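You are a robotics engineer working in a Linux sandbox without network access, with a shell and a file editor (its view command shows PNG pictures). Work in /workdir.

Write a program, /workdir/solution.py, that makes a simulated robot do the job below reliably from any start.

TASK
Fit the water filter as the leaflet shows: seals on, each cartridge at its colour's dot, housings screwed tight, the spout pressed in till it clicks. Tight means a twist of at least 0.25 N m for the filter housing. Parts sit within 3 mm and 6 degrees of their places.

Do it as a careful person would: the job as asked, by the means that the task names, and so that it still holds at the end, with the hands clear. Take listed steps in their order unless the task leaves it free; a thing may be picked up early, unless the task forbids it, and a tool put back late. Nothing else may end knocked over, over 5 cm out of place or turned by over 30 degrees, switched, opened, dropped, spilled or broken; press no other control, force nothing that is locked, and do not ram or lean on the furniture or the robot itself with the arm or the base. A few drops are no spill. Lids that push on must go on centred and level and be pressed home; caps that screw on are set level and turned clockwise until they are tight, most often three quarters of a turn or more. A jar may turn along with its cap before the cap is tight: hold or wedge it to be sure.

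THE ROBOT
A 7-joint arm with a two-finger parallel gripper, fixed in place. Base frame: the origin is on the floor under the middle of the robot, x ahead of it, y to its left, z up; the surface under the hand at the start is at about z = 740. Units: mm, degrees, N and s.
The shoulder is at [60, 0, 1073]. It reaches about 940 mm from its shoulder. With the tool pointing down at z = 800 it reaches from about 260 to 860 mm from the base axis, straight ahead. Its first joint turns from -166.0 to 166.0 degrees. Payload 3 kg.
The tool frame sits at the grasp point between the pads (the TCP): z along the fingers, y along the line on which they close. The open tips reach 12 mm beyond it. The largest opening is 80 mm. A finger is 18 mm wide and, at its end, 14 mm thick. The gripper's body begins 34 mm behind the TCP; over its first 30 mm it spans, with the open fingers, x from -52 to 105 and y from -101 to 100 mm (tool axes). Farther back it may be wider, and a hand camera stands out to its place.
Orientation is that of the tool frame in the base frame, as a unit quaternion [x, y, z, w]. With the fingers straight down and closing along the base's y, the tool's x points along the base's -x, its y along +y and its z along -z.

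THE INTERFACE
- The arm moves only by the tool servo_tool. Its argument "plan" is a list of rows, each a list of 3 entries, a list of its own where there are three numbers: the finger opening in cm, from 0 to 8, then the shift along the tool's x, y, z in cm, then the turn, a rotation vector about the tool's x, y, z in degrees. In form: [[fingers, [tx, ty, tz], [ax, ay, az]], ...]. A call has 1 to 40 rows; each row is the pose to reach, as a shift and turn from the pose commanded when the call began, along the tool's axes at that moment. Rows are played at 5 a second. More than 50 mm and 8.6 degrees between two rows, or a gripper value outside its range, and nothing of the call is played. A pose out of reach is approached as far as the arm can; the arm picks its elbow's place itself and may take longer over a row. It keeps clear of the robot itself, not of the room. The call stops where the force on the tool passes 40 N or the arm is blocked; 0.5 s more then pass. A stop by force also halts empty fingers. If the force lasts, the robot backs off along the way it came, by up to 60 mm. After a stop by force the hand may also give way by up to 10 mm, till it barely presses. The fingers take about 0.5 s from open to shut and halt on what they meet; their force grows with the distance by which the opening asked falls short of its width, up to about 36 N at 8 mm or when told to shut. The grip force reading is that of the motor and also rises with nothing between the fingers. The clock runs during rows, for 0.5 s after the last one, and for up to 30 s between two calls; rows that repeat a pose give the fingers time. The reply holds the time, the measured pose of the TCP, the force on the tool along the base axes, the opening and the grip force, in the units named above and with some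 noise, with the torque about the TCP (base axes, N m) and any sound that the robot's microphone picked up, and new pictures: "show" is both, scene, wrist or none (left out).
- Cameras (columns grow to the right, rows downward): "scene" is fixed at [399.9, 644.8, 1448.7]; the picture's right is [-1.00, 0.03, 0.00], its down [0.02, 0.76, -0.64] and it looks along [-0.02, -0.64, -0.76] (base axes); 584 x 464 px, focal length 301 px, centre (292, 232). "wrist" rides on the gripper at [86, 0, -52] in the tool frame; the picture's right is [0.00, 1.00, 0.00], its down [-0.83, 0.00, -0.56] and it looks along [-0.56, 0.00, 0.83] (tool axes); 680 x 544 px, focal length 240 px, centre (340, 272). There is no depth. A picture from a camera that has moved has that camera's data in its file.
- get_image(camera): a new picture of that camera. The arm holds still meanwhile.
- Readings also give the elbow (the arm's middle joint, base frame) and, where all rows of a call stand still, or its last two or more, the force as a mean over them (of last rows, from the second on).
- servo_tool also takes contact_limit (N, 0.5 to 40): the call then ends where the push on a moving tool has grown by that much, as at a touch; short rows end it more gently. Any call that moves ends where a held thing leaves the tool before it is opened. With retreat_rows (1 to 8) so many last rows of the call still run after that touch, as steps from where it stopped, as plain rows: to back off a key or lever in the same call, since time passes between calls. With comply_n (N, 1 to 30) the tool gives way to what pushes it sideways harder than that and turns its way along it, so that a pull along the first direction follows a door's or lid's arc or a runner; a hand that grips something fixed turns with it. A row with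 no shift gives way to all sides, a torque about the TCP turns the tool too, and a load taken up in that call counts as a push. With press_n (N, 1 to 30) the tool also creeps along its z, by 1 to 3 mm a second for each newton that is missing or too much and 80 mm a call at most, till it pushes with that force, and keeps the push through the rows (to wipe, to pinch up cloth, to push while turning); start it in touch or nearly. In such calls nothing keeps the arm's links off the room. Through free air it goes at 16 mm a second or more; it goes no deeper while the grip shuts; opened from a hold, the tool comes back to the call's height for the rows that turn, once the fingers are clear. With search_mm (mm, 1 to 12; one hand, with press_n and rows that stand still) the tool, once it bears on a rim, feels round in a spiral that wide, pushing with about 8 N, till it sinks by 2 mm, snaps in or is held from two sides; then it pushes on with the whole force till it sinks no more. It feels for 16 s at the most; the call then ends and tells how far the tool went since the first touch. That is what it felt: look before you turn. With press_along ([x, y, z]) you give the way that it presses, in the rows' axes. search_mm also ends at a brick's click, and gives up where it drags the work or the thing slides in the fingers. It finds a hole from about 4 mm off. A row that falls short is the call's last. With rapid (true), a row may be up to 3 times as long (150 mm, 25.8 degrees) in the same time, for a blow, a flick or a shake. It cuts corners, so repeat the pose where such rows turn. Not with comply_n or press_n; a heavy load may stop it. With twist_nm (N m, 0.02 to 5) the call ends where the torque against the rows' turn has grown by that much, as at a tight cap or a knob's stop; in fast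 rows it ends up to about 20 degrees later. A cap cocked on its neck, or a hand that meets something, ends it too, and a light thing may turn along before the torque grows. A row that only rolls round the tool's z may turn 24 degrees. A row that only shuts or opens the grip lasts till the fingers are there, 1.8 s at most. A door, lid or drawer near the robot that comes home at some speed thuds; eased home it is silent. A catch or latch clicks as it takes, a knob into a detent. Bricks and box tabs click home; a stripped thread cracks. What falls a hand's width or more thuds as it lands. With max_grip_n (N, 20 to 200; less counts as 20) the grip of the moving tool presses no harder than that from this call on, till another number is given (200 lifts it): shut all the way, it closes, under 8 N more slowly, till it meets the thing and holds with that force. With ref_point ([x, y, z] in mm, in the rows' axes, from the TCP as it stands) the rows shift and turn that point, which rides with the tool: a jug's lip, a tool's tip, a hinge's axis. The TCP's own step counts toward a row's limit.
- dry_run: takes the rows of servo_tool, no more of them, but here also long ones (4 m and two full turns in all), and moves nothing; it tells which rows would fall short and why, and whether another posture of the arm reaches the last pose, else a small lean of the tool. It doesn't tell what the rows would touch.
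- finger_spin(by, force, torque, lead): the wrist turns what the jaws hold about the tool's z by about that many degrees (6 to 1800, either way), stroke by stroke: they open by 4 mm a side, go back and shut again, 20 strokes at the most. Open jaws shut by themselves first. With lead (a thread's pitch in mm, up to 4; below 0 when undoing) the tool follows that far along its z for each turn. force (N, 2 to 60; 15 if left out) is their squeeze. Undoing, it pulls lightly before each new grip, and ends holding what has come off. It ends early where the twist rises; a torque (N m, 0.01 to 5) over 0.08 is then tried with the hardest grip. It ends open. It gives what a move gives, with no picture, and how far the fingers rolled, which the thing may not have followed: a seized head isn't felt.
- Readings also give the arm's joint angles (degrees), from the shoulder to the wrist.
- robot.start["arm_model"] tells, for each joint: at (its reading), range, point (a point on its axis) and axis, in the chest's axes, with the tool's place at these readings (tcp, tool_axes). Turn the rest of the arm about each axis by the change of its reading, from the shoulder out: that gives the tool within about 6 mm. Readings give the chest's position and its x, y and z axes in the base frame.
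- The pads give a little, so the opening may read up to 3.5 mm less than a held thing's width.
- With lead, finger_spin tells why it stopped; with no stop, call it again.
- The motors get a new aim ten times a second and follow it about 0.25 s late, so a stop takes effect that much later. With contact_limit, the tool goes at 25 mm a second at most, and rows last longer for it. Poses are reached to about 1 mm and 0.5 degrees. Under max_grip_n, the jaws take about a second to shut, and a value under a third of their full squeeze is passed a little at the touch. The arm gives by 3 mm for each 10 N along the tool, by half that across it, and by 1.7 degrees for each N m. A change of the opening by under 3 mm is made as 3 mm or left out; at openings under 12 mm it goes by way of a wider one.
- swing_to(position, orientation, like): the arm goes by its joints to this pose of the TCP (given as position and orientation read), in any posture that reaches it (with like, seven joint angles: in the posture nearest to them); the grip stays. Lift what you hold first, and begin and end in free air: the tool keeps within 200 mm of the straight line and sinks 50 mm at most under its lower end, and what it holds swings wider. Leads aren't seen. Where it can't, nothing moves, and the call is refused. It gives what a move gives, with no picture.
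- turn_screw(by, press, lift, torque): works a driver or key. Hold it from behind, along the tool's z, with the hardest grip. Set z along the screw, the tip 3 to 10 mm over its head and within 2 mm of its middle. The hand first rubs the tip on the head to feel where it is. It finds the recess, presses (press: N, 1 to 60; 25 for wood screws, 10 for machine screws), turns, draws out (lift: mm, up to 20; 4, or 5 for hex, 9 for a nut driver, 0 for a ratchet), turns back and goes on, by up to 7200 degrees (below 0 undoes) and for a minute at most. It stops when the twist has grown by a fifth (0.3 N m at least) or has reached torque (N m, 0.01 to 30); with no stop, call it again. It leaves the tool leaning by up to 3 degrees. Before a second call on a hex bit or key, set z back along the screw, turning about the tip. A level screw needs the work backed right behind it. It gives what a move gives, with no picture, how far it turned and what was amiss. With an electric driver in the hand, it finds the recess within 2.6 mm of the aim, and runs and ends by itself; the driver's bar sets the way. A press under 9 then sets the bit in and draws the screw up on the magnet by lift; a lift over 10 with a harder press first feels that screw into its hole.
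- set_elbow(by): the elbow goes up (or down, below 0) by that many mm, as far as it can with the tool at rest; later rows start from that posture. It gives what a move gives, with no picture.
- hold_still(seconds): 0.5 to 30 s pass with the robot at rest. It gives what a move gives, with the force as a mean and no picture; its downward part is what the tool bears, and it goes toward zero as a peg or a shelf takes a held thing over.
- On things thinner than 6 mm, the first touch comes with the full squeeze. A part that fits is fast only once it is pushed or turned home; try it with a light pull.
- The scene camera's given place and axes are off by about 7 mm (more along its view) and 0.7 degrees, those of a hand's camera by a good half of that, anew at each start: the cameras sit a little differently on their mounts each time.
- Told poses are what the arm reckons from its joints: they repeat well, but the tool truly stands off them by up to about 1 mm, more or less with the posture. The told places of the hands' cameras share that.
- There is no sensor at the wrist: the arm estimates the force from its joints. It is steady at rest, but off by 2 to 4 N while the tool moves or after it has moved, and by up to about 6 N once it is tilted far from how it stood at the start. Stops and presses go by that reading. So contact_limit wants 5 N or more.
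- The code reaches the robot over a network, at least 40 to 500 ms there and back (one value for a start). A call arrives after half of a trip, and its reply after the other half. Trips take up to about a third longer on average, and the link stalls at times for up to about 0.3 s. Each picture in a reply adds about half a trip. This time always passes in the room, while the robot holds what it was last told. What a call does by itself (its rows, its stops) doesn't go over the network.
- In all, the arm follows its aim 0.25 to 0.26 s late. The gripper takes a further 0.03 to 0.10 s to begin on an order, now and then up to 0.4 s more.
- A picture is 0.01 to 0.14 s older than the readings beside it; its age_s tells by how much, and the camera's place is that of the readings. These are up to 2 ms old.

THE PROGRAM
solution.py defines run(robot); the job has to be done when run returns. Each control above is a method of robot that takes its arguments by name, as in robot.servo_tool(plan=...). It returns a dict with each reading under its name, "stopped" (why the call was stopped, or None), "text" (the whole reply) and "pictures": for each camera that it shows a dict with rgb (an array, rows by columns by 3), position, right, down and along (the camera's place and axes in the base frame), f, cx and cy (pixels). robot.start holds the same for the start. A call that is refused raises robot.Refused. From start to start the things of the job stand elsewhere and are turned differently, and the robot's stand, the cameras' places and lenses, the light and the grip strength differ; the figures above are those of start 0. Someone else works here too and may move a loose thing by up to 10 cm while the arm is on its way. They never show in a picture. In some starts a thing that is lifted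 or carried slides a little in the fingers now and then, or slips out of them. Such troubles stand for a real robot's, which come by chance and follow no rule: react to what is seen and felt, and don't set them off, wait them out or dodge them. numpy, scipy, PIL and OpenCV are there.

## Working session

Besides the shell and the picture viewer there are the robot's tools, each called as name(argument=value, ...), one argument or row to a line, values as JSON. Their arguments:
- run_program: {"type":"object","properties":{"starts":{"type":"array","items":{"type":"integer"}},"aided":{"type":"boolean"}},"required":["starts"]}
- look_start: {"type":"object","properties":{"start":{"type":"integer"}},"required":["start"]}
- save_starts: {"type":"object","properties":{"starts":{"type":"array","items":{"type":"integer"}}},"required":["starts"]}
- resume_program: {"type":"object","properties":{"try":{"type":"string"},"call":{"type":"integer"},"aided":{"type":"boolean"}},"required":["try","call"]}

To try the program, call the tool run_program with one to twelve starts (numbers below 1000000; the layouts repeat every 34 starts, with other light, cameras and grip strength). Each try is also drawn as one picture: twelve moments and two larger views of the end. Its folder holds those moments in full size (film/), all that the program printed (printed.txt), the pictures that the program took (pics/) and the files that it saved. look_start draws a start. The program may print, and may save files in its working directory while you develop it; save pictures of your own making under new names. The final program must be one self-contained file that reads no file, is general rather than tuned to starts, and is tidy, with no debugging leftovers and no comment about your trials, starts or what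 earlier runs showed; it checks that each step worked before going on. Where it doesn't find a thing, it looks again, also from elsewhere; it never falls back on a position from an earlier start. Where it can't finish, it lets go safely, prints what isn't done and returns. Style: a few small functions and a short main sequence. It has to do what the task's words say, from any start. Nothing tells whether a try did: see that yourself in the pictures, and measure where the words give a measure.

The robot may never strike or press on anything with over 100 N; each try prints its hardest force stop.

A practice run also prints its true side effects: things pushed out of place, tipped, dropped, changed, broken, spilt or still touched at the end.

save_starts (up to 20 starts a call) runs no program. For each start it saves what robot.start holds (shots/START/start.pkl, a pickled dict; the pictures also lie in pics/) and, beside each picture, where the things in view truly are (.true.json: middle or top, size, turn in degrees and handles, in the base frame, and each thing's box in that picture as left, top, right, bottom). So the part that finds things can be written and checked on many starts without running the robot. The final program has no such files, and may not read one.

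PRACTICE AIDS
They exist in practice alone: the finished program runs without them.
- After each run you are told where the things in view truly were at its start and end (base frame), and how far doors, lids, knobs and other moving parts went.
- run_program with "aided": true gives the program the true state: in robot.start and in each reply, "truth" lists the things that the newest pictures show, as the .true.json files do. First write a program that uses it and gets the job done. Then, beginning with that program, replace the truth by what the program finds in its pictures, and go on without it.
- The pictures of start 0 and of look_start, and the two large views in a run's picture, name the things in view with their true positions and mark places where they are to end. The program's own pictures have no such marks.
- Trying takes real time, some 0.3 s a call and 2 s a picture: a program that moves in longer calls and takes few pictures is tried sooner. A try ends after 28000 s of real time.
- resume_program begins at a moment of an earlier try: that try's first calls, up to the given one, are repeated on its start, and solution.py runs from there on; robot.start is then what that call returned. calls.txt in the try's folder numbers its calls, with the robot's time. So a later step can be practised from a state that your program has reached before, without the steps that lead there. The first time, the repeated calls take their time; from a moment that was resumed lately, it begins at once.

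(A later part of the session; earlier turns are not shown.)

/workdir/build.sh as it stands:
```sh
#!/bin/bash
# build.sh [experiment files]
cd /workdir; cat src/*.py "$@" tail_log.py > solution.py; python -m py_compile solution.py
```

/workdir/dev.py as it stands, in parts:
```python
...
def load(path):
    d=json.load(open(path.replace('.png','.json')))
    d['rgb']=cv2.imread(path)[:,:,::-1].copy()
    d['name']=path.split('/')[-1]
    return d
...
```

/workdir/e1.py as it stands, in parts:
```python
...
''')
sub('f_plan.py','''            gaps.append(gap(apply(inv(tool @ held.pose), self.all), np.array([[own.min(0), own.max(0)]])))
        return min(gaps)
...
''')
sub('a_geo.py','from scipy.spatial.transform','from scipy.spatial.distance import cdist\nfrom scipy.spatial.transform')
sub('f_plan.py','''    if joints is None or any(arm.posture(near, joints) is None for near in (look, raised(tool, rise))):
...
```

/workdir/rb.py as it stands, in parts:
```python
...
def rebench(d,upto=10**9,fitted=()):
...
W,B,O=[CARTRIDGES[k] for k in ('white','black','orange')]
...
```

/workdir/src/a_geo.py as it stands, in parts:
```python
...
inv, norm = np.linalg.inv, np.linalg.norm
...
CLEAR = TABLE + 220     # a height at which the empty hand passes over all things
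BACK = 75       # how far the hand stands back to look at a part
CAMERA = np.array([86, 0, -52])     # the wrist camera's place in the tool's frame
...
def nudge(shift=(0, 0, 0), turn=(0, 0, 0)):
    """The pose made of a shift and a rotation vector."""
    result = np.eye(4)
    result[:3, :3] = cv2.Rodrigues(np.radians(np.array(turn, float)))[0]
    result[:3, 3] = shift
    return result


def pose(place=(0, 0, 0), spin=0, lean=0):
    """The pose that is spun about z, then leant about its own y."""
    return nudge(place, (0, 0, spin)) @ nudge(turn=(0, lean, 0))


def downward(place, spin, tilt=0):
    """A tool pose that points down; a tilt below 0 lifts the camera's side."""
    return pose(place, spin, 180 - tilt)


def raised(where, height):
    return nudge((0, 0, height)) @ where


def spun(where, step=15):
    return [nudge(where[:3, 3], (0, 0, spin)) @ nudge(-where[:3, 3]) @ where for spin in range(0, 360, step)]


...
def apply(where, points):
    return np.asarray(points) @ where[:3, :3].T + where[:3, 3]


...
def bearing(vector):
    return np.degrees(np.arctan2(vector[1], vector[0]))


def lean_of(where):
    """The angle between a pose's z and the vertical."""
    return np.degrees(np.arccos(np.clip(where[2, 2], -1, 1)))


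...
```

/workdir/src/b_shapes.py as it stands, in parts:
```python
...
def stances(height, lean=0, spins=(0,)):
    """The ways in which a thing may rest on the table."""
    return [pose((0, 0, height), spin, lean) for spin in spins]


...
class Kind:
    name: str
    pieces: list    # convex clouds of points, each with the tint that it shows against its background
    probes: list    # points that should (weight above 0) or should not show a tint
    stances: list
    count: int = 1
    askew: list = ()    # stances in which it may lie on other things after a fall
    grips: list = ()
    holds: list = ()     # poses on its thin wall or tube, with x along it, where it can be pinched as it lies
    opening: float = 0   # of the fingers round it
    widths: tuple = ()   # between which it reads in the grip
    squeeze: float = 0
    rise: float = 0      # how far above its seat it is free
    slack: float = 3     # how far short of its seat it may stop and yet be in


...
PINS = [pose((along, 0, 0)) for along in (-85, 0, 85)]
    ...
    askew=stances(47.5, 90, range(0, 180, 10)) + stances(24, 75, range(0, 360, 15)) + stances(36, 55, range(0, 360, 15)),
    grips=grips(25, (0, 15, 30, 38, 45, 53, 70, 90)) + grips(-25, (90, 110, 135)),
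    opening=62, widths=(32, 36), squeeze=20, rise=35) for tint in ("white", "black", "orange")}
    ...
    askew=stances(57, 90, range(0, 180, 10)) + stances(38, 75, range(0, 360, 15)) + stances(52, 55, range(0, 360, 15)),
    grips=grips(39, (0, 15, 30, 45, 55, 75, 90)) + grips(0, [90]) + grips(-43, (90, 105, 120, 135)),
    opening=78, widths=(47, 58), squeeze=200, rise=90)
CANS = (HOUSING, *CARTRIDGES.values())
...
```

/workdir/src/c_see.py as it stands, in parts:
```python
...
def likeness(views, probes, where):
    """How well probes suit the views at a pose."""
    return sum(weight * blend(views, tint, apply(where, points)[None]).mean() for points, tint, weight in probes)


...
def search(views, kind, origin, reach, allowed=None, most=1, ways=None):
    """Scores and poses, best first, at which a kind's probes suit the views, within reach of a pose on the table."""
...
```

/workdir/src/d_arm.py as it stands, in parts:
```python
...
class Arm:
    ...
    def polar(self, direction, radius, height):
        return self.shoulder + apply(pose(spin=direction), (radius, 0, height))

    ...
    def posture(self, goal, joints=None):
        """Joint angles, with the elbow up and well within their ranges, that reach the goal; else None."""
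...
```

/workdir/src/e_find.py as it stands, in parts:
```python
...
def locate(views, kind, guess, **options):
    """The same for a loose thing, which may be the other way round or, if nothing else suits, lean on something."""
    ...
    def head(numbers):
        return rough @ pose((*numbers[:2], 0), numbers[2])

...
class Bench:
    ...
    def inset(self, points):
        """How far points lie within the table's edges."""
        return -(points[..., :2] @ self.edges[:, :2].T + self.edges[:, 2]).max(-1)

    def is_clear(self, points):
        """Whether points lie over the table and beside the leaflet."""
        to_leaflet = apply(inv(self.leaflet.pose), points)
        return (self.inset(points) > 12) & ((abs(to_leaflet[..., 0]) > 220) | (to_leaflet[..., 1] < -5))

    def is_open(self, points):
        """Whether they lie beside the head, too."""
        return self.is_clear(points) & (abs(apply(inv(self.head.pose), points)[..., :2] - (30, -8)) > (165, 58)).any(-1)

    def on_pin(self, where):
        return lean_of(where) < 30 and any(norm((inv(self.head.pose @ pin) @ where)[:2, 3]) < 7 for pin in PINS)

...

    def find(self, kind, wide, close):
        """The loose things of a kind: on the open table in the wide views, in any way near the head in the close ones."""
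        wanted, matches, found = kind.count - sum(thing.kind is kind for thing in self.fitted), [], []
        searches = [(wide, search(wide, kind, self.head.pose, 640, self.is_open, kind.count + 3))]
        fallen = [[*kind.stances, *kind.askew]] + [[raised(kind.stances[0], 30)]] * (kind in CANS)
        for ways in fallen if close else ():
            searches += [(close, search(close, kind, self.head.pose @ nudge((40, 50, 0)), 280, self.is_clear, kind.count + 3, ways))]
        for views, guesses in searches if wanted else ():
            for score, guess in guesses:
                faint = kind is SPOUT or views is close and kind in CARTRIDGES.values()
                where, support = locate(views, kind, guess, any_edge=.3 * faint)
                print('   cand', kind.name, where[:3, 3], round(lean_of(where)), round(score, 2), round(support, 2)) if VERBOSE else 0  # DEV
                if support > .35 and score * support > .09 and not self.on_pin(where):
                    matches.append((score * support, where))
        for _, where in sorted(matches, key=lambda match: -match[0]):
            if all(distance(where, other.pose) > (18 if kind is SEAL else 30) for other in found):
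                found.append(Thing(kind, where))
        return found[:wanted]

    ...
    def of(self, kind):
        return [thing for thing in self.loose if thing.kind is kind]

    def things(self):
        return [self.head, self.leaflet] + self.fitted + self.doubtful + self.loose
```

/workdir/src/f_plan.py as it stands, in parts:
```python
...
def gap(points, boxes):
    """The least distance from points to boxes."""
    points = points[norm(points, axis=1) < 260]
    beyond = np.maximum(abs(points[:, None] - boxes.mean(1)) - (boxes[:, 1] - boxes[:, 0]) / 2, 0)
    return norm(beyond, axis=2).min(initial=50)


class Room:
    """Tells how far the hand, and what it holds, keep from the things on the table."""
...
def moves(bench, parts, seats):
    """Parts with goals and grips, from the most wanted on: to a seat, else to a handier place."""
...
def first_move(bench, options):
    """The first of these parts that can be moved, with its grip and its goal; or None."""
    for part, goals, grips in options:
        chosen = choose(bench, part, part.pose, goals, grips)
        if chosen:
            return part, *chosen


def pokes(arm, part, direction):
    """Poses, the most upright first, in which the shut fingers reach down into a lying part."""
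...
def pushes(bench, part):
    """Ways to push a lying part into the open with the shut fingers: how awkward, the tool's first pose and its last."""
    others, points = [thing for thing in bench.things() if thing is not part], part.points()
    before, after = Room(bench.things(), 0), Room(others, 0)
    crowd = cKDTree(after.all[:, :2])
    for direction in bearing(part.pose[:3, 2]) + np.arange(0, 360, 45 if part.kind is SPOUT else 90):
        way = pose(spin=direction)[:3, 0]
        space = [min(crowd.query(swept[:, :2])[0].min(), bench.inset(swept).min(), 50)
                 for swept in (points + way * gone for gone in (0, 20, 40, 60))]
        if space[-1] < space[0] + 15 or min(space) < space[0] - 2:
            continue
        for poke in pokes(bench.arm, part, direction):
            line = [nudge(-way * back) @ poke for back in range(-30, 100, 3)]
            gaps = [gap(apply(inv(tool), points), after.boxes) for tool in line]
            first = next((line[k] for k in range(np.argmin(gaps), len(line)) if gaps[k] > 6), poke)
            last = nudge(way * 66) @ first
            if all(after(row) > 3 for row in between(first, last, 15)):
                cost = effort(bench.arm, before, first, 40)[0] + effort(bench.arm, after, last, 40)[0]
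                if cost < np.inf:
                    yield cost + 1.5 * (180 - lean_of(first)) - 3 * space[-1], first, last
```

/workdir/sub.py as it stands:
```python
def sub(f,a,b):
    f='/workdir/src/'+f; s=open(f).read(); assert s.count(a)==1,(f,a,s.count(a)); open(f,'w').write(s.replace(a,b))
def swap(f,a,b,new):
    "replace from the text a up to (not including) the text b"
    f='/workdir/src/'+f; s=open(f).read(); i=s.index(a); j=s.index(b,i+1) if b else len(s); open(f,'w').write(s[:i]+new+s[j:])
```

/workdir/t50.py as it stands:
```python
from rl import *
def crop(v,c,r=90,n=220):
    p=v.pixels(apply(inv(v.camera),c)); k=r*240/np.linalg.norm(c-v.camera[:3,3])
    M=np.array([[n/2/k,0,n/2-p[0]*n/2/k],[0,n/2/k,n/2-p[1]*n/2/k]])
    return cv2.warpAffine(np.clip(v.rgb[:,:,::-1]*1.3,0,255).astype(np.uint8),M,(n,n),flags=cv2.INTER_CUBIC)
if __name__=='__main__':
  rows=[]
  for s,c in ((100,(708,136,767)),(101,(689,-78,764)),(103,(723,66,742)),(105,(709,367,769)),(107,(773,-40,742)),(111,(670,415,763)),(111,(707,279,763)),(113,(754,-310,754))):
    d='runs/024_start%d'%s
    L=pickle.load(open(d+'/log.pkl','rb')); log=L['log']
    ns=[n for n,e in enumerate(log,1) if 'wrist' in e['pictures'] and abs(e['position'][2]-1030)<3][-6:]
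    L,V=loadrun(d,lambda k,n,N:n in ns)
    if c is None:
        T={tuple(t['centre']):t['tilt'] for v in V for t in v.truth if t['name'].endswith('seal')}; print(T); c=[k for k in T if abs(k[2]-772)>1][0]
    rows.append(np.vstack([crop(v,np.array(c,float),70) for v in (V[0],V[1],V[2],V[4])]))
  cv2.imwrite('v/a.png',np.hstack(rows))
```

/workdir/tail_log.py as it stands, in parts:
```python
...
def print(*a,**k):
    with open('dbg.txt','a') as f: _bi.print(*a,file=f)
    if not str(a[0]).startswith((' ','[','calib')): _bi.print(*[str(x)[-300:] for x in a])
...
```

```bash
cd /workdir && cat rb.py; cat t86.py; ls runs | tail -15; grep -v '^   #' runs/036_start27/dbg.txt | cut -c1-260 | tail -32
```

```text
"""dev: rebuild the bench as it was at the last re-survey before a call"""
from t50 import *
import builtins
def rebench(d,upto=10**9,fitted=()):
    L=pickle.load(open(d+'/log.pkl','rb')); log=L['log']
    pics=[n for n,e in enumerate(log,1) if 'wrist' in e['pictures']]
    sw=[n for n in pics if log[n-2]['call']=='swing_to' and abs(log[n-1]['position'][2]-1030)<4]
    groups=[sw[k:k+6] for k in range(len(sw)-5) if sw[k+5]-sw[k]<=11]
    first=groups[0]; last=[g for g in groups if g[-1]<=upto][-1]
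    after=[n for n in pics if n>last[-1]][:8]
    L,V=loadrun(d,lambda k,n,N:n in first+last+after); V={v.n:v for v in V}
    class R: start=L['start']
    b=Bench.__new__(Bench); b.arm=Arm(R); b.arm.mount=L['state']['mount']; b.head=Thing(HEAD,L['state']['head'])
    wide=[V[n] for n in first]; b.edges=table_edges(wide,b.head.pose)
    b.leaflet=Thing(LEAFLET,next(search(wide,LEAFLET,b.head.pose@nudge((0,240,0)),160))[1])
    pins=[b.head.pose@p for p in PINS]
    b.fitted=[Thing(k,raised(pins[i],{SEAL:32,HOUSING:85}.get(k,81))) for k,i in fitted]
    b.loose,b.held,b.origin,b.misses,b.doubtful,b.mishap=[],None,None,[],[],True
    b.wide=[V[n] for n in last]; b.close=[V[n] for n in after[:6]]; rest=[V[n] for n in after[6:]]
    look_into.__globals__['look_down']=lambda arm,spot: rest.pop(0) if rest else b.close[-1]
    b.arm.note(log[after[-1]-1]); b.update(b.wide,b.close); b.log=log
    return b
W,B,O=[CARTRIDGES[k] for k in ('white','black','orange')]
S3=[(SEAL,i) for i in range(3)]; C3=S3+[(W,0),(B,1),(O,2)]; H3=C3+[(HOUSING,i) for i in range(3)]
def why(b,part,grips,top=8):
    arm,kind=b.arm,part.kind; others=[t for t in b.things() if t is not part]; room=Room(others,kind.opening); out=[]
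    for g in grips:
        tool=part.pose@g
        if not is_handy(kind,part.pose,g): continue
        look=backed(tool,BACK); cl=[room(t) for t in (tool,backed(tool,25),backed(tool,50),look,raised(look,60),raised(tool,kind.rise/2))]
        out.append((min(cl),np.round(cl).astype(int).tolist(),g[:3,3].round().tolist(),round(180-lean_of(tool)),round(bearing(tool[:3,1])-90-arm.bearing(tool))%360,[arm.posture(t) is not None for t in (tool,look,raised(tool,kind.rise))]))
    for o in sorted(out,key=lambda o:-o[0]-100*all(o[-1]))[:top]: builtins.print(o[1:])
from rb import *
b=rebench('runs/036_start2',fitted=[(B,1),(O,2)])
b.wide=b.close=b.log=None
import copy
pickle.dump(dict(head=b.head.pose,leaf=b.leaflet.pose,edges=b.edges,loose=[(t.kind.name,t.pose) for t in b.loose]),open('b36.pkl','wb'))
part=b.of(W)[0]
why(b,part,W.grips,30)
print(b.arm.model['range'])
035_start13
035_start16
035_start20
035_start6
035_start9
036_start13
036_start16
036_start2
036_start20
036_start26
036_start27
036_start30
036_start31
036_start4
036_start9
   take orange cartridge [441.62 257.67 775.  ] moved [0.26 0.55 0.  ] T[0.4 0.3 0. ] tilt 180/0
   carry at 860
   DROPPED [((31, -195, 35), 180)]
A try failed: dropped
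   spout in spout stand 0.75 0.0 T[ 0.8 -0.2  0.4] tilt 1/1 yaw 0.0
   spout in filter head 0.12 0.95 T[125.5 -33.3 -23.3] tilt 1/0 yaw 7.9
   loose [('sea', -22, 115, 0, 0), ('spo', 187, 121, 0, 0), ('sea', -100, 128, 14, 0), ('sea', -22, 115, 14, 0), ('sea', 57, 102, 14, 0), ('hou', 458, -2, 50, 0), ('hou', 335, -100, 50, 0), ('hou', -140, -253, 51, 0), ('ora', 32, -196, 35, 0), ('spo', 187, 121
[370] white cartridge
   inspect white cartridge [0.37 0.26 3.72] 0.6 0.21 T[  2.6 -10.1  12. ] tilt 18/0
A try failed: no white cartridge was found
   spout in spout stand 0.71 0.0 T[ 1.2 -0.2  0.4] tilt 1/1 yaw 0.3
   spout in filter head 0.12 0.95 T[126.9 -33.5 -23.3] tilt 1/0 yaw 10.9
   loose [('sea', -22, 115, 0, 0), ('spo', 187, 121, 0, 0), ('sea', -100, 128, 14, 0), ('sea', -22, 115, 14, 0), ('sea', 57, 102, 14, 0), ('hou', 336, -100, 50, 0), ('hou', 458, -2, 50, 0), ('hou', -140, -253, 50, 0), ('ora', 32, -195, 35, 0), ('spo', 187, 121
[412] orange cartridge
   inspect orange cartridge [ -0.16  -0.5  -10.29] 0.5 0.15 T[-195.7   52.9  -46. ] tilt 180/0
   choose ora 0 0/0/47 0/0/41
   support 0.87
   take orange cartridge [442.21 257.42 775.  ] moved [-0.12 -0.09  0.  ] T[-0.2  0.6  0. ] tilt 180/0
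   carry at 860
   held [-0.03  0.06  0.78  0.04  0.03  0.06] 0.88 0.9 T[-0.2 -0.   0.8] tilt 180/0
   lowered [ 0.45  0.27 -1.08] [1.9, 0.3, 4.3] T[-0.3 -0.2  1.1] tilt 180/0
   inspect orange cartridge [ 0.55  0.09 -0.65] 0.2 0.93 
[436] white cartridge
   inspect white cartridge [0.09 0.17 3.66] 0.3 0.17 
A try failed: no white cartridge was found
   spout in spout stand 0.75 0.0 
   spout in filter head 0.22 0.95 
   loose [('sea', -23, 115, 0, 0), ('spo', 186, 121, 0, 0), ('sea', -22, 115, 14, 0), ('sea', -100, 128, 14, 0), ('sea', 57, 102, 14, 0), ('hou', 336, -100, 50, 0), ('hou', 458, -2, 50, 0), ('hou', -141, -253, 50, 0), ('spo', 186, 121, 7, 1)]
[480] white cartridge
   inspect white cartridge [0.33 0.19 3.38] 0.5 0.22 
A try failed: no white cartridge was found
FAILED too many tries failed
```

```bash
cd /workdir && export OMP_NUM_THREADS=1 OPENBLAS_NUM_THREADS=1 && cat sub.py && python - <<'E'
from sub import *
sub('b_shapes.py','''    askew: list = ()    # stances in which it may lie on other things after a fall
''','''    askew: list = ()    # stances in which it may lie on other things after a fall
    perched: list = ()  # and those in which it may stand on the head
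''')
sub('b_shapes.py','''    grips=grips(25, (0, 15, 30, 38, 45, 53, 70, 90))''','''    perched=stances(65) + stances(93, 18, range(0, 360, 30)),
    grips=grips(25, (0, 15, 30, 38, 45, 53, 70, 90))''')
sub('b_shapes.py','''    grips=grips(39, (0, 15,''','''    perched=stances(80),
    grips=grips(39, (0, 15,''')
sub('e_find.py','''        fallen = [[*kind.stances, *kind.askew]] + [[raised(kind.stances[0], 30)]] * (kind in CANS)
        for ways in fallen if close else ():
''','''        for ways in filter(None, ([*kind.stances, *kind.askew], kind.perched)) if close else ():
''')
E
./build.sh; cat > t87.py <<'E'
from rb import *
import time; t=time.time()
b=rebench('runs/036_start27',fitted=[(B,1),(O,2)])
builtins.print([(t.kind.name,apply(inv(b.head.pose),t.pose[:3,3]).round(),round(lean_of(t.pose))) for t in b.loose], time.time()-t)
seat=raised(b.head.pose@PINS[0],81)
m=first_move(b,moves(b,b.of(W),spun(seat)))
builtins.print(m and (m[0].pose[:3,3],m[2][:3,3],seat[:3,3]))
E
timeout 500 python t87.py | tail -5
```

```text
def sub(f,a,b):
    f='/workdir/src/'+f; s=open(f).read(); assert s.count(a)==1,(f,a,s.count(a)); open(f,'w').write(s.replace(a,b))
def swap(f,a,b,new):
    "replace from the text a up to (not including) the text b"
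    f='/workdir/src/'+f; s=open(f).read(); i=s.index(a); j=s.index(b,i+1) if b else len(s); open(f,'w').write(s[:i]+new+s[j:])
   spout in filter head 0.22 0.95 
   loose [('sea', -23, 115, 0, 0), ('spo', 186, 121, 0, 0), ('sea', -22, 115, 14, 0), ('sea', -100, 128, 14, 0), ('sea', 57, 102, 14, 0), ('hou', 336, -100, 50, 0), ('hou', 458, -2, 50, 0), ('hou', -141, -253, 50, 0), ('whi', 238, 281, 93, 18), ('spo', 186, 121, 7, 1)]
[('seal rest', array([-23., 115.,   0.]), 0), ('spout stand', array([186., 121.,   0.]), 0), ('seal', array([-22., 115.,  14.]), 0), ('seal', array([-100.,  128.,   14.]), 0), ('seal', array([ 57., 102.,  14.]), 0), ('housing', array([ 336., -100.,   50.]), 0), ('housing', array([458.,  -2.,  50.]), 0), ('housing', array([-141., -253.,   50.]), 0), ('white cartridge', array([238., 281.,  93.]), 18), ('spout', array([186., 121.,   7.]), 1)] 18.884873390197754
   choose whi 112 45/0/293 45/0/114
None
```

```bash
cd /workdir && export OMP_NUM_THREADS=1 OPENBLAS_NUM_THREADS=1 && cat > t88.py <<'E'
from rb import *
b=rebench('runs/036_start27',fitted=[(B,1),(O,2)])
H=b.head.pose
for pin in PINS:
  for side in range(0,360,45):
    g=H@pin@pose(spin=side)@pose((11,0,93),0,18)
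    w,s=locate(b.close,W,g,any_edge=.3)
    builtins.print(pin[0,3],side,round(likeness(b.close,W.probes,g),2),round(likeness(b.close,W.probes,w),2),round(s,2),apply(inv(H),w[:3,3]).round(),round(lean_of(w)))
g=pose(apply(H,(238,281,93)),0,18)
builtins.print(b.leaflet.pose[:3,3], apply(inv(b.leaflet.pose),g[:3,3]))
ims=[v.rgb.astype(np.uint8) for v in b.close]
cv2.imwrite('o.png',cv2.cvtColor(np.vstack([np.hstack(ims[:3]),np.hstack(ims[3:])]),cv2.COLOR_RGB2BGR))
E
timeout 500 python t88.py | tail -25
```

```text
-85.0 0 0.25 0.21 0.71 [-75.   1.  93.] 18
-85.0 45 0.27 0.21 0.71 [-75.   1.  93.] 18
-85.0 90 0.23 0.25 0.21 [-85.   9.  93.] 18
-85.0 135 0.22 0.23 0.21 [-91.   6.  93.] 18
-85.0 180 0.16 0.18 0.17 [-93.  -1.  93.] 18
-85.0 225 0.19 0.2 0.2 [-90.  -6.  93.] 18
-85.0 270 0.22 0.23 0.22 [-86.  -9.  93.] 18
-85.0 315 0.27 0.21 0.71 [-75.   1.  93.] 18
0.0 0 -0.41 -0.41 0.2 [ 9. -1. 93.] 18
0.0 45 -0.26 -0.32 0.21 [ 7.  5. 93.] 18
0.0 90 -0.31 -0.3 0.17 [-0.  8. 93.] 18
0.0 135 -0.2 -0.24 0.2 [-6.  5. 93.] 18
0.0 180 -0.29 -0.33 0.2 [-9. -0. 93.] 18
0.0 225 -0.34 -0.37 0.19 [-7. -7. 93.] 18
0.0 270 -0.31 -0.32 0.15 [ -1. -10.  93.] 18
0.0 315 -0.44 -0.46 0.2 [ 7. -7. 93.] 18
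85.0 0 -0.42 -0.45 0.21 [94. -0. 93.] 18
85.0 45 -0.3 -0.37 0.19 [92.  5. 93.] 18
85.0 90 -0.38 -0.41 0.14 [84. 10. 93.] 18
85.0 135 -0.33 -0.39 0.19 [78.  6. 93.] 18
85.0 180 -0.45 -0.49 0.27 [76. -2. 93.] 18
85.0 225 -0.43 -0.46 0.17 [79. -6. 93.] 18
85.0 270 -0.42 -0.48 0.15 [85. -9. 93.] 18
85.0 315 -0.42 -0.43 0.19 [91. -6. 93.] 18
[825.63 270.43 740.  ] [214.62 100.55  93.  ]
```

View /workdir/o.png

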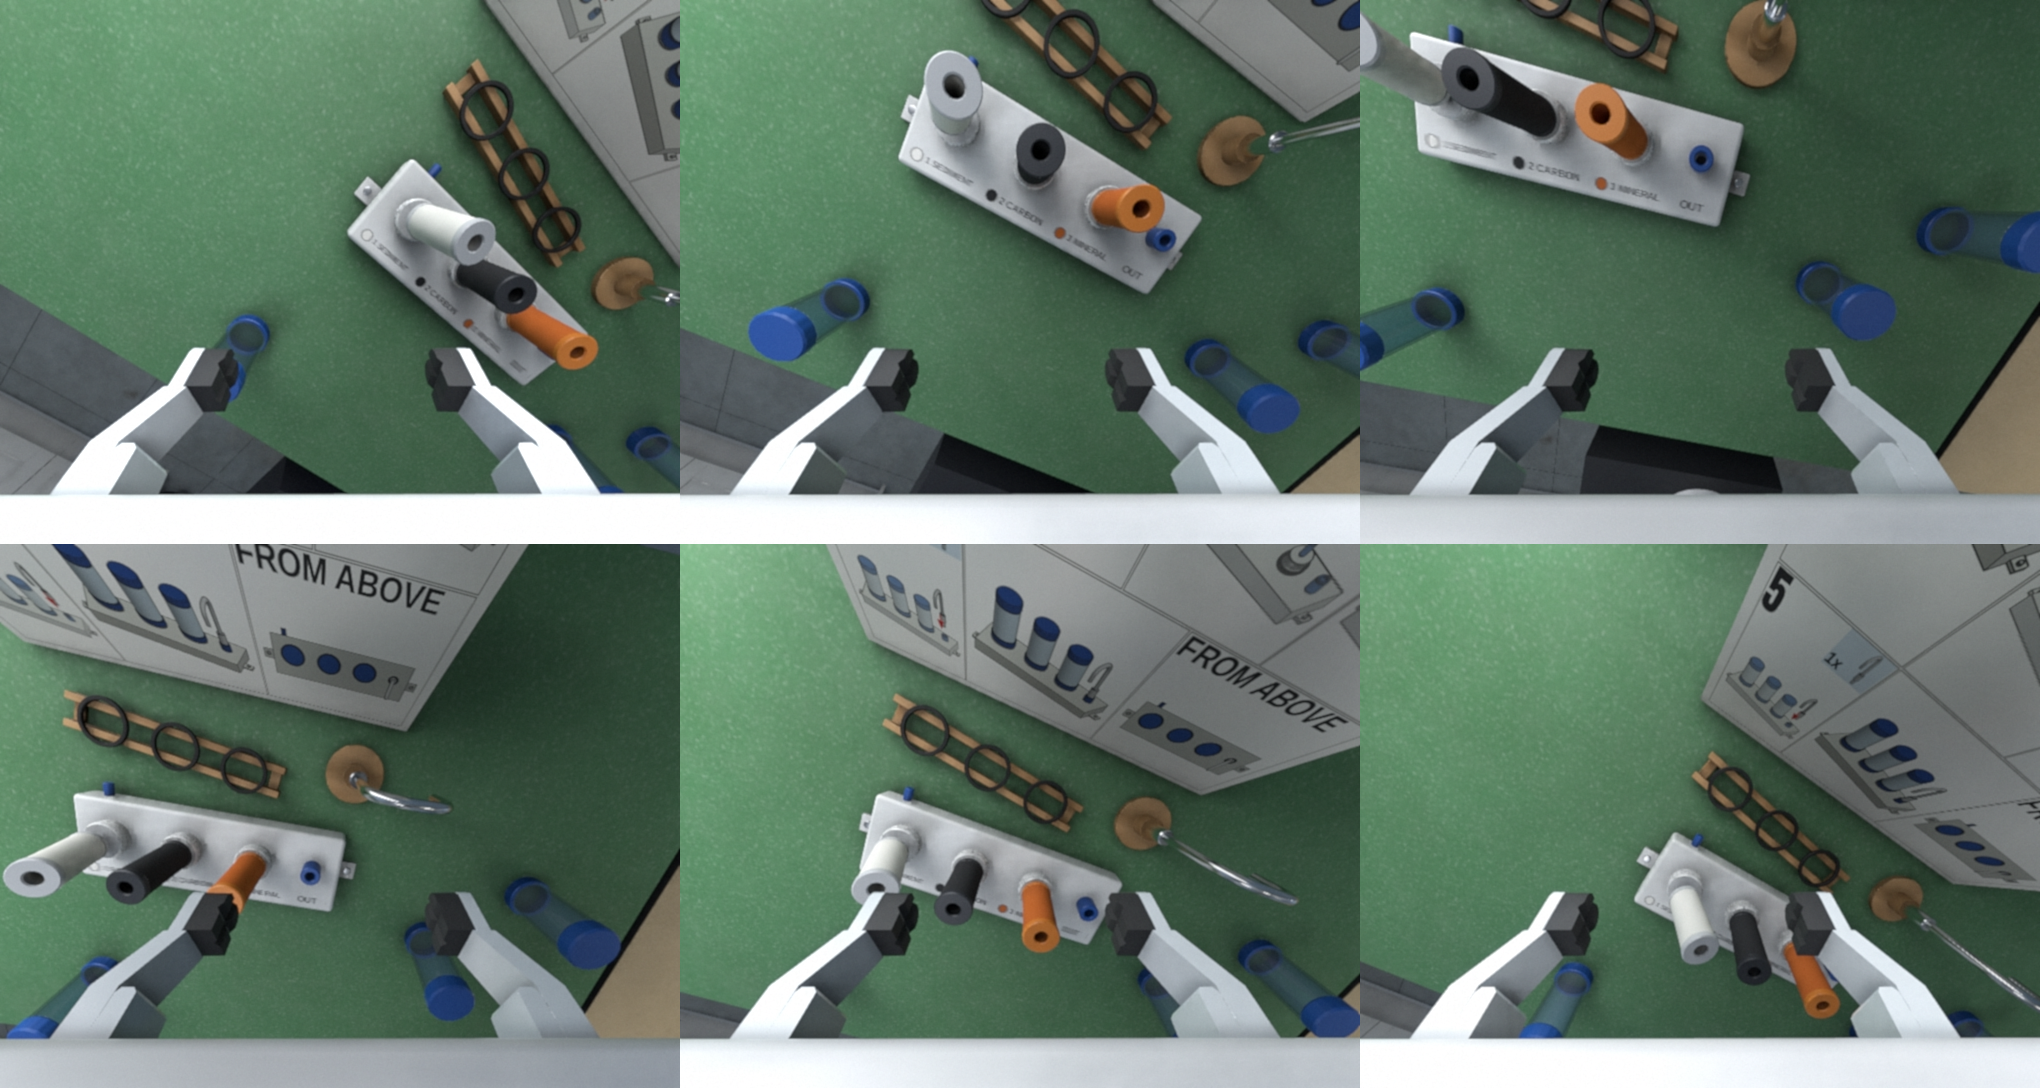

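```bash
cd /workdir && export OMP_NUM_THREADS=1 OPENBLAS_NUM_THREADS=1 && python - <<'E'
from sub import *
swap('e_find.py','    def is_open(self','    def on_pin','''    def is_over_head(self, points):
        return (abs(apply(inv(self.head.pose), points)[..., :2] - (30, -8)) < (165, 58)).all(-1)

    def is_open(self, points):
        return self.is_clear(points) & ~self.is_over_head(points)

''')
swap('e_find.py','    def find(self','                faint = ','''    def find(self, kind, wide, close):
        """The loose things of a kind: on the open table in the wide views, in any way near the head in the close ones."""
        wanted, matches, found = kind.count - sum(thing.kind is kind for thing in self.fitted), [], []
        searches = [(wide, kind.stances, 640, (0, 0, 0), self.is_open),
                    (close, [*kind.stances, *kind.askew], 280, (40, 50, 0), self.is_clear),
                    (close, kind.perched, 200, (0, 0, 0), self.is_over_head)]
        for views, ways, reach, middle, allowed in searches:
            if not (wanted and views and ways):
                continue
            for score, guess in search(views, kind, self.head.pose @ nudge(middle), reach, allowed, kind.count + 3, ways):
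''')
E
./build.sh; timeout 500 python t87.py | tail -3
```

```text
[('seal rest', array([-23., 115.,   0.]), 0), ('spout stand', array([186., 121.,   0.]), 0), ('seal', array([-22., 115.,  14.]), 0), ('seal', array([-100.,  128.,   14.]), 0), ('seal', array([ 57., 102.,  14.]), 0), ('housing', array([ 336., -100.,   50.]), 0), ('housing', array([458.,  -2.,  50.]), 0), ('housing', array([-141., -253.,   50.]), 0), ('white cartridge', array([-75.,   1.,  93.]), 18), ('spout', array([186., 121.,   7.]), 1)] 19.469619512557983
   choose whi 9 18/13/26 0/0/42
(array([638.93, 364.89, 833.  ]), array([637.45, 375.09, 821.  ]), array([637.45, 375.09, 821.  ]))
```

```bash
cd /workdir && export OMP_NUM_THREADS=1 OPENBLAS_NUM_THREADS=1 && python - <<'E'
from sub import *
sub('f_plan.py','''        space = [min(crowd.query(swept[:, :2])[0].min(), bench.inset(swept).min(), 50)
                 for swept in (points + way * gone for gone in (0, 20, 40, 60))]
''','''        space = [space_round(points + way * gone) for gone in (0, 20, 40, 60)]
''')
sub('f_plan.py','''    others, points = [thing for thing in bench.things() if thing is not part], part.points()
''','''    def space_round(swept):
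        in_reach = REACH - norm((swept.mean(0) - bench.arm.shoulder)[:2])
        return min(crowd.query(swept[:, :2])[0].min(), bench.inset(swept).min(), in_reach, 50)

    others, points = [thing for thing in bench.things() if thing is not part], part.points()
''')
sub('a_geo.py','''BACK = 75 ''','''REACH = 800     # from the shoulder's axis, up to which the hand gets at a thing from all sides
BACK = 75 ''')
E
./build.sh; cat > t89.py <<'E'
from rb import *
import time
b=rebench('runs/036_start2',fitted=[(B,1),(O,2)])
part=b.of(W)[0]
for it in range(3):
    t=time.time()
    m=first_move(b,moves(b,[part],spun(raised(b.head.pose@PINS[0],81))))
    builtins.print('r',norm((part.pose[:3,3]-b.arm.shoulder)[:2]).round(),'move',m is not None)
    if m: break
    ways=list(pushes(b,part))
    builtins.print(len(ways),time.time()-t)
    if not ways: break
    c,f,l=min(ways,key=lambda w:w[0]); builtins.print(c,f[:3,3],l[:3,3],lean_of(f))
    part.pose=nudge((l-f)[:3,3]*.9)@part.pose
E
timeout 500 python t89.py | tail -8
```

```text
   choose whi 111 45/0/292 45/0/116
   choose whi 108 45/0/68 45/0/116
   choose whi 112 45/0/292 45/0/116
   choose whi 108 45/0/68 45/0/116
   choose whi 112 45/0/292 45/0/116
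   choose whi 108 45/0/68 45/0/116
r 872.0 move False
0 11.320367574691772
```

```bash
cd /workdir && export OMP_NUM_THREADS=1 OPENBLAS_NUM_THREADS=1 && cat > t90.py <<'E'
from rb import *
import time
b=rebench('runs/036_start2',fitted=[(B,1),(O,2)])
part=b.of(W)[0]; P=builtins.print; arm=b.arm
others, points = [thing for thing in b.things() if thing is not part], part.points()
before, after = Room(b.things(), 0), Room(others, 0)
crowd = cKDTree(after.all[:, :2])
P('radial',arm.bearing(part.pose),'axis',bearing(part.pose[:3,2]), part.pose[:3,3], apply(inv(b.leaflet.pose),part.pose[:3,3]))
for direction in bearing(part.pose[:3, 2]) + np.arange(0, 360, 45):
    way = pose(spin=direction)[:3, 0]
    sp=[(round(crowd.query((points+way*g)[:, :2])[0].min()), round(b.inset(points+way*g).min()), round(800-norm(((points+way*g).mean(0)-arm.shoulder)[:2]))) for g in (0,60)]
    pk=list(pokes(arm,part,direction)); res=[]
    for poke in pk:
        line = [nudge(-way * back) @ poke for back in range(-30, 100, 3)]
        gaps = [gap(apply(inv(tool), points), after.boxes) for tool in line]
        first = next((line[k] for k in range(np.argmin(gaps), len(line)) if gaps[k] > 6), poke)
        res.append((round(180-lean_of(first)),round(norm((first[:3,3]-arm.shoulder)[:2])),round(before(first)),arm.posture(first) is not None, arm.posture(raised(first,40)) is not None))
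    P(round(direction-arm.bearing(part.pose))%360,sp,len(pk),[r for r in res if r[3]][:6])
for tilt in (0,15,30,45,60):
    P(tilt,[max(r for r in range(700,1050,5) if arm.posture(downward(arm.polar(30,r,750),30+s,t*tilt)) is not None) for s,t in ((0,1),(0,-1),(180,1),(180,-1))])
E
timeout 500 python t90.py | tail -14
```

```text
   spout in spout stand 0.86 0.0 T[ 0.  -1.4  0.4] tilt 1/1 yaw 1.2
   spout in filter head 0.2 0.95 T[   1.  -124.1  -23.3] tilt 1/0 yaw -176.0
   loose [('sea', -10, 114, 0, 0), ('spo', 186, 105, 0, 0), ('sea', -9, 114, 14, 0), ('sea', 70, 118, 14, 0), ('sea', -89, 110, 14, 0), ('hou', 505, 32, 50, 0), ('hou', 360, -25, 50, 0), ('hou', 75, -194, 50, 0), ('whi', -312, 29, 18, 90), ('spo', 186, 105, 7, 1)]
radial -0.6284693843784912 axis -138.01892653827917 [932.12  -9.77 757.5 ] [-326.4  -170.96   17.5 ]
223 [(147, 224, -72), (88, 284, -29)] 20 [(30, 866, 0, True, True), (30, 866, 0, True, True), (30, 866, 0, True, True), (30, 866, 0, True, True), (30, 866, 0, True, True), (45, 864, -22, True, True)]
268 [(147, 224, -72), (98, 267, -72)] 20 [(30, 870, 4, True, True), (30, 869, 6, True, True), (30, 870, 1, True, True), (30, 870, 7, True, True), (30, 870, 4, True, True), (30, 869, 6, True, True)]
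313 [(147, 224, -72), (121, 224, -114)] 20 [(30, 844, 7, True, True), (30, 840, 1, True, True), (30, 840, 9, True, True), (30, 840, 4, True, True), (30, 844, 7, True, True), (30, 840, 7, True, True)]
358 [(147, 224, -72), (163, 182, -132)] 20 [(30, 815, 1, True, True), (30, 815, 6, True, True), (30, 812, 4, True, True), (30, 821, 6, True, True), (30, 815, 7, True, True), (30, 812, 4, True, True)]
43 [(147, 224, -72), (206, 164, -117)] 20 [(30, 829, 7, True, True), (30, 827, 4, True, True), (30, 827, 8, True, True), (30, 827, 6, True, True), (30, 827, 4, True, True), (30, 827, 8, True, True)]
88 [(147, 224, -72), (192, 179, -77)] 20 [(30, 865, 4, True, True), (30, 865, 8, True, True), (30, 866, 7, True, True), (30, 865, 4, True, True), (30, 865, 8, True, True), (30, 866, 1, True, True)]
133 [(147, 224, -72), (151, 221, -33)] 20 [(30, 866, 0, True, True), (30, 866, 0, True, True), (30, 866, 0, True, True), (30, 866, 0, True, True), (30, 866, 0, True, True), (30, 866, 0, True, True)]
178 [(147, 224, -72), (107, 264, -12)] 20 [(30, 866, 0, True, True), (30, 866, 0, True, True), (30, 866, 0, True, True), (30, 866, 0, True, True), (30, 866, 0, True, True), (30, 866, 0, True, True)]
0 [790, 790, 790, 790]
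15 [835, 740, 740, 835]Traceback (most recent call last):
  File "/workdir/t90.py", line 20, in <module>
    P(tilt,[max(r for r in range(700,1050,5) if arm.posture(downward(arm.polar(30,r,750),30+s,t*tilt)) is not None) for s,t in ((0,1),(0,-1),(180,1),(180,-1))])
            ~~~^^^^^^^^^^^^^^^^^^^^^^^^^^^^^^^^^^^^^^^^^^^^^^^^^^^^^^^^^^^^^^^^^^^^^^^^^^^^^^^^^^^^^^^^^^^^^^^^^^^^
ValueError: max() iterable argument is empty
```

```bash
cd /workdir && python - <<'E'
from sub import *
sub('f_plan.py','''        space = [space_round(points + way * gone) for gone in (0, 20, 40, 60)]
''','''        space = [min(crowd.query(swept[:, :2])[0].min(), bench.inset(swept).min(), 50)
                 for swept in (points + way * gone for gone in (0, 20, 40, 60))]
''')
sub('f_plan.py','''    def space_round(swept):
        in_reach = REACH - norm((swept.mean(0) - bench.arm.shoulder)[:2])
        return min(crowd.query(swept[:, :2])[0].min(), bench.inset(swept).min(), in_reach, 50)

''','')
sub('a_geo.py','''REACH = 800     # from the shoulder's axis, up to which the hand gets at a thing from all sides
''','')
E
./build.sh; cp -r src src_dev_backup_1; cat src/*.py | grep -v '# DEV' | awk 'length>120' | wc -l;  cat src/*.py | grep -v '# DEV' | awk 'length>120 {print length": "$0}' | cut -c1-200; python -m pyflakes --version; python -m pycodestyle --version; python -m black --version
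```

```text
24
126:     return np.vstack([rod(radius - low, bottom, bottom), rod(radius, bottom + low, top - high), rod(radius - high, top, top)])
145:     [(np.vstack([block((-129 + e, -60 + e, z), (189 - e, 44 - e, z)) for e, z in ((1.2, 1.2), (0, 4), (0, 26), (1.2, 28.8), (4, 30))]), "plain"),
125:     [(points, "plain") for points in (bevelled(17.4, -35, -30, 1.2, 0), rod(16.8, -30, 30), bevelled(17.4, 30, 35, 0, 1.2))],
121:     askew=stances(47.5, 90, range(0, 180, 10)) + stances(24, 75, range(0, 360, 15)) + stances(36, 55, range(0, 360, 15)),
121:     stances(7, 1.3) + [stance @ pose(spin=face) for stance in stances(11.6, 93, range(0, 360, 4)) for face in (90, -90)],
127:         self.told[:3, :3] = Rotation.from_matrix(np.column_stack([picture[k] for k in ("right", "down", "along")])).as_matrix()
128:         points = [self.model["point"][5] + aside * across - back * along for aside in (0, 48, 95) for back in (0, 50, 100, 150)]
130:             stopped = self.call("swing_to", position=goal[:3, 3].tolist(), orientation=orientation.tolist(), like=joints.tolist())
123:             flat, better = refine(views, kind, start, (20, 20, 0, 0, 0, spin), reaches=(*reaches, 6, 3, 2, 1.5), **options)
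128:     return [arm.look_from(downward(apply(head, (along, 0, height)), arm.bearing(head) + spin)) for along, height, spin in stops]
122:         """The loose things of a kind: on the open table in the wide views, in any way near the head in the close ones."""
122:             for score, guess in search(views, kind, self.head.pose @ nudge(middle), reach, allowed, kind.count + 3, ways):
127:         spots = apply(self.head.pose, [(-160, -40, 0), (0, -40, 0), (160, -40, 0), (160, 150, 0), (0, 150, 0), (-160, 150, 0)])
123:     if joints is None or not all(room.admits(arm, arm.posture(near, joints)) for near in (tool, look, raised(tool, rise))):
130:             total = tilts / 2 + first + second + abs(last_roll - roll) / 20 + abs(last_roll + 45) / 40 + 60 * misses(start @ grip)
145:     spots = np.array([arm.polar(arm.bearing(part.pose) + aside, radius, TABLE) for aside in range(-70, 71, 3) for radius in range(420, 701, 20)])
127:     clear = cKDTree(np.vstack([thing.points()[:, :2] for thing in bench.things() if thing is not part])).query(spots[:, :2])[0]
126:     return ((other, standing(bench, other), other.kind.grips) for other in sorted(apart, key=apart.get) if apart[other] < 170)
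124:     leans = [(0, 0, 0)] + [tilt * pose(spin=direction + side)[:3, 0] for tilt in (15, 30, 45) for side in range(0, 360, 45)]
121:     """Ways to push a lying part into the open with the shut fingers: how awkward, the tool's first pose and its last."""
121:     """Looks at how a cartridge or a housing sits in the fingers. A slide is believed only if it suits clearly better."""
136:     arm, ways = bench.arm, [way for part in parts if part.kind is not SEAL and not is_upright(part.pose) for way in pushes(bench, part)]
127:     """Centres a seal that hangs on its boss between the fingers. Then one presses on its high side and slides off the boss."""
126:     tool = min(spun(over(arm, seat, 14)), key=lambda way: effort(arm, room, way, 45)[0] + 200 * abs(way[:3, 0] @ hung[:3, 2]))
python3.13: No module named pyflakes
python3.13: No module named pycodestyle
python3.13: No module named black
```

```bash
cd /workdir && grep -h '^   press' runs/0{29,31,33}_start*/dbg.txt | grep -v 'None \[' | awk '{print $2}' | sort | uniq -c; python - <<'E'
import pickle,glob,collections
c=collections.Counter()
for d in glob.glob('runs/0*_start*/log.pkl'):
    try: L=pickle.load(open(d,'rb'))['log']
    except Exception: continue
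    for e in L:
        if e.get('heard'): c[(str(e['heard'])[:60] if len(str(e['heard']))<20 else str(e['heard'])[:60], e['call'], tuple(sorted(k for k in e['args'] if k!='plan')))]+=1
for k,v in c.most_common(25): print(v,k)
E
grep -h '^   press' runs/033_start14[0-3]/dbg.txt | cut -c1-170
```

```text
      2 15
      8 20
     17 25
      7 30
      7 [
      1 [-0.4
      1 [0.2
      1 [0.25
      1 [0.32
      1 [0.42
      1 [1.07
      1 [1.32
63 ('snap', 'servo_tool', ('press_along', 'press_n'))
18 ('thud', 'servo_tool', ())
1 ('thud, thud', 'swing_to', ('like', 'orientation', 'position'))
1 ('thud', 'servo_tool', ('show',))
1 ('thud', 'swing_to', ('like', 'orientation', 'position'))
1 ('pop', 'servo_tool', ())
   press 15 [ 243.5 -617.5  906.7] None [-2.6, 1.5, 14.8] T[-0.4 -0.5 -0.3] tilt 0/0 yaw -1.0
   press 20 [ 243.7 -617.9  903.3] snap [-3.9, 0.1, 16.0] T[-0.4  0.5 -0.3] tilt 0/0 yaw -1.0
   press 15 [ 676.5 -115.6  897.9] None [-2.3, 1.4, 14.8] T[1.  0.  0.7] tilt 1/0 yaw 0.0
   press 20 [ 677.3 -116.2  898.1] None [-3.7, 1.5, 20.7] T[1.  0.  0.7] tilt 1/0 yaw 0.0
   press 25 [ 676.4 -115.7  896.8] snap [-6.7, 1.9, 24.3] T[-0.   0.  -0.3] tilt 1/0 yaw -1.0
   press 15 [625.7  36.4 898.4] None [-3.0, -0.7, 14.8] T[0.3 0.7 0.7] tilt 1/0 yaw -0.0
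   press 20 [626.6  36.4 898.2] None [-3.9, -1.3, 20.9] T[1.3 0.7 0.7] tilt 1/0 yaw -0.0
   press 25 [625.8  34.7 894.7] snap [-1.5, 0.7, -1.2] T[ 0.3 -0.3 -0.3] tilt 0/0 yaw 1.0
   press 15 [625.9  35.9 899.5] None [-5.4, -1.9, 16.2] T[1.6 0.8 0.7] tilt 0/0 yaw -0.1
   press 20 [626.4  35.9 899.4] None [-5.4, -1.5, 20.0] T[ 1.6 -0.2  0.7] tilt 1/0 yaw -0.1
   press 25 [625.   35.4 898.1] snap [-10.2, -1.8, 24.1] T[ 0.6 -0.2 -0.3] tilt 0/0 yaw -0.1
```

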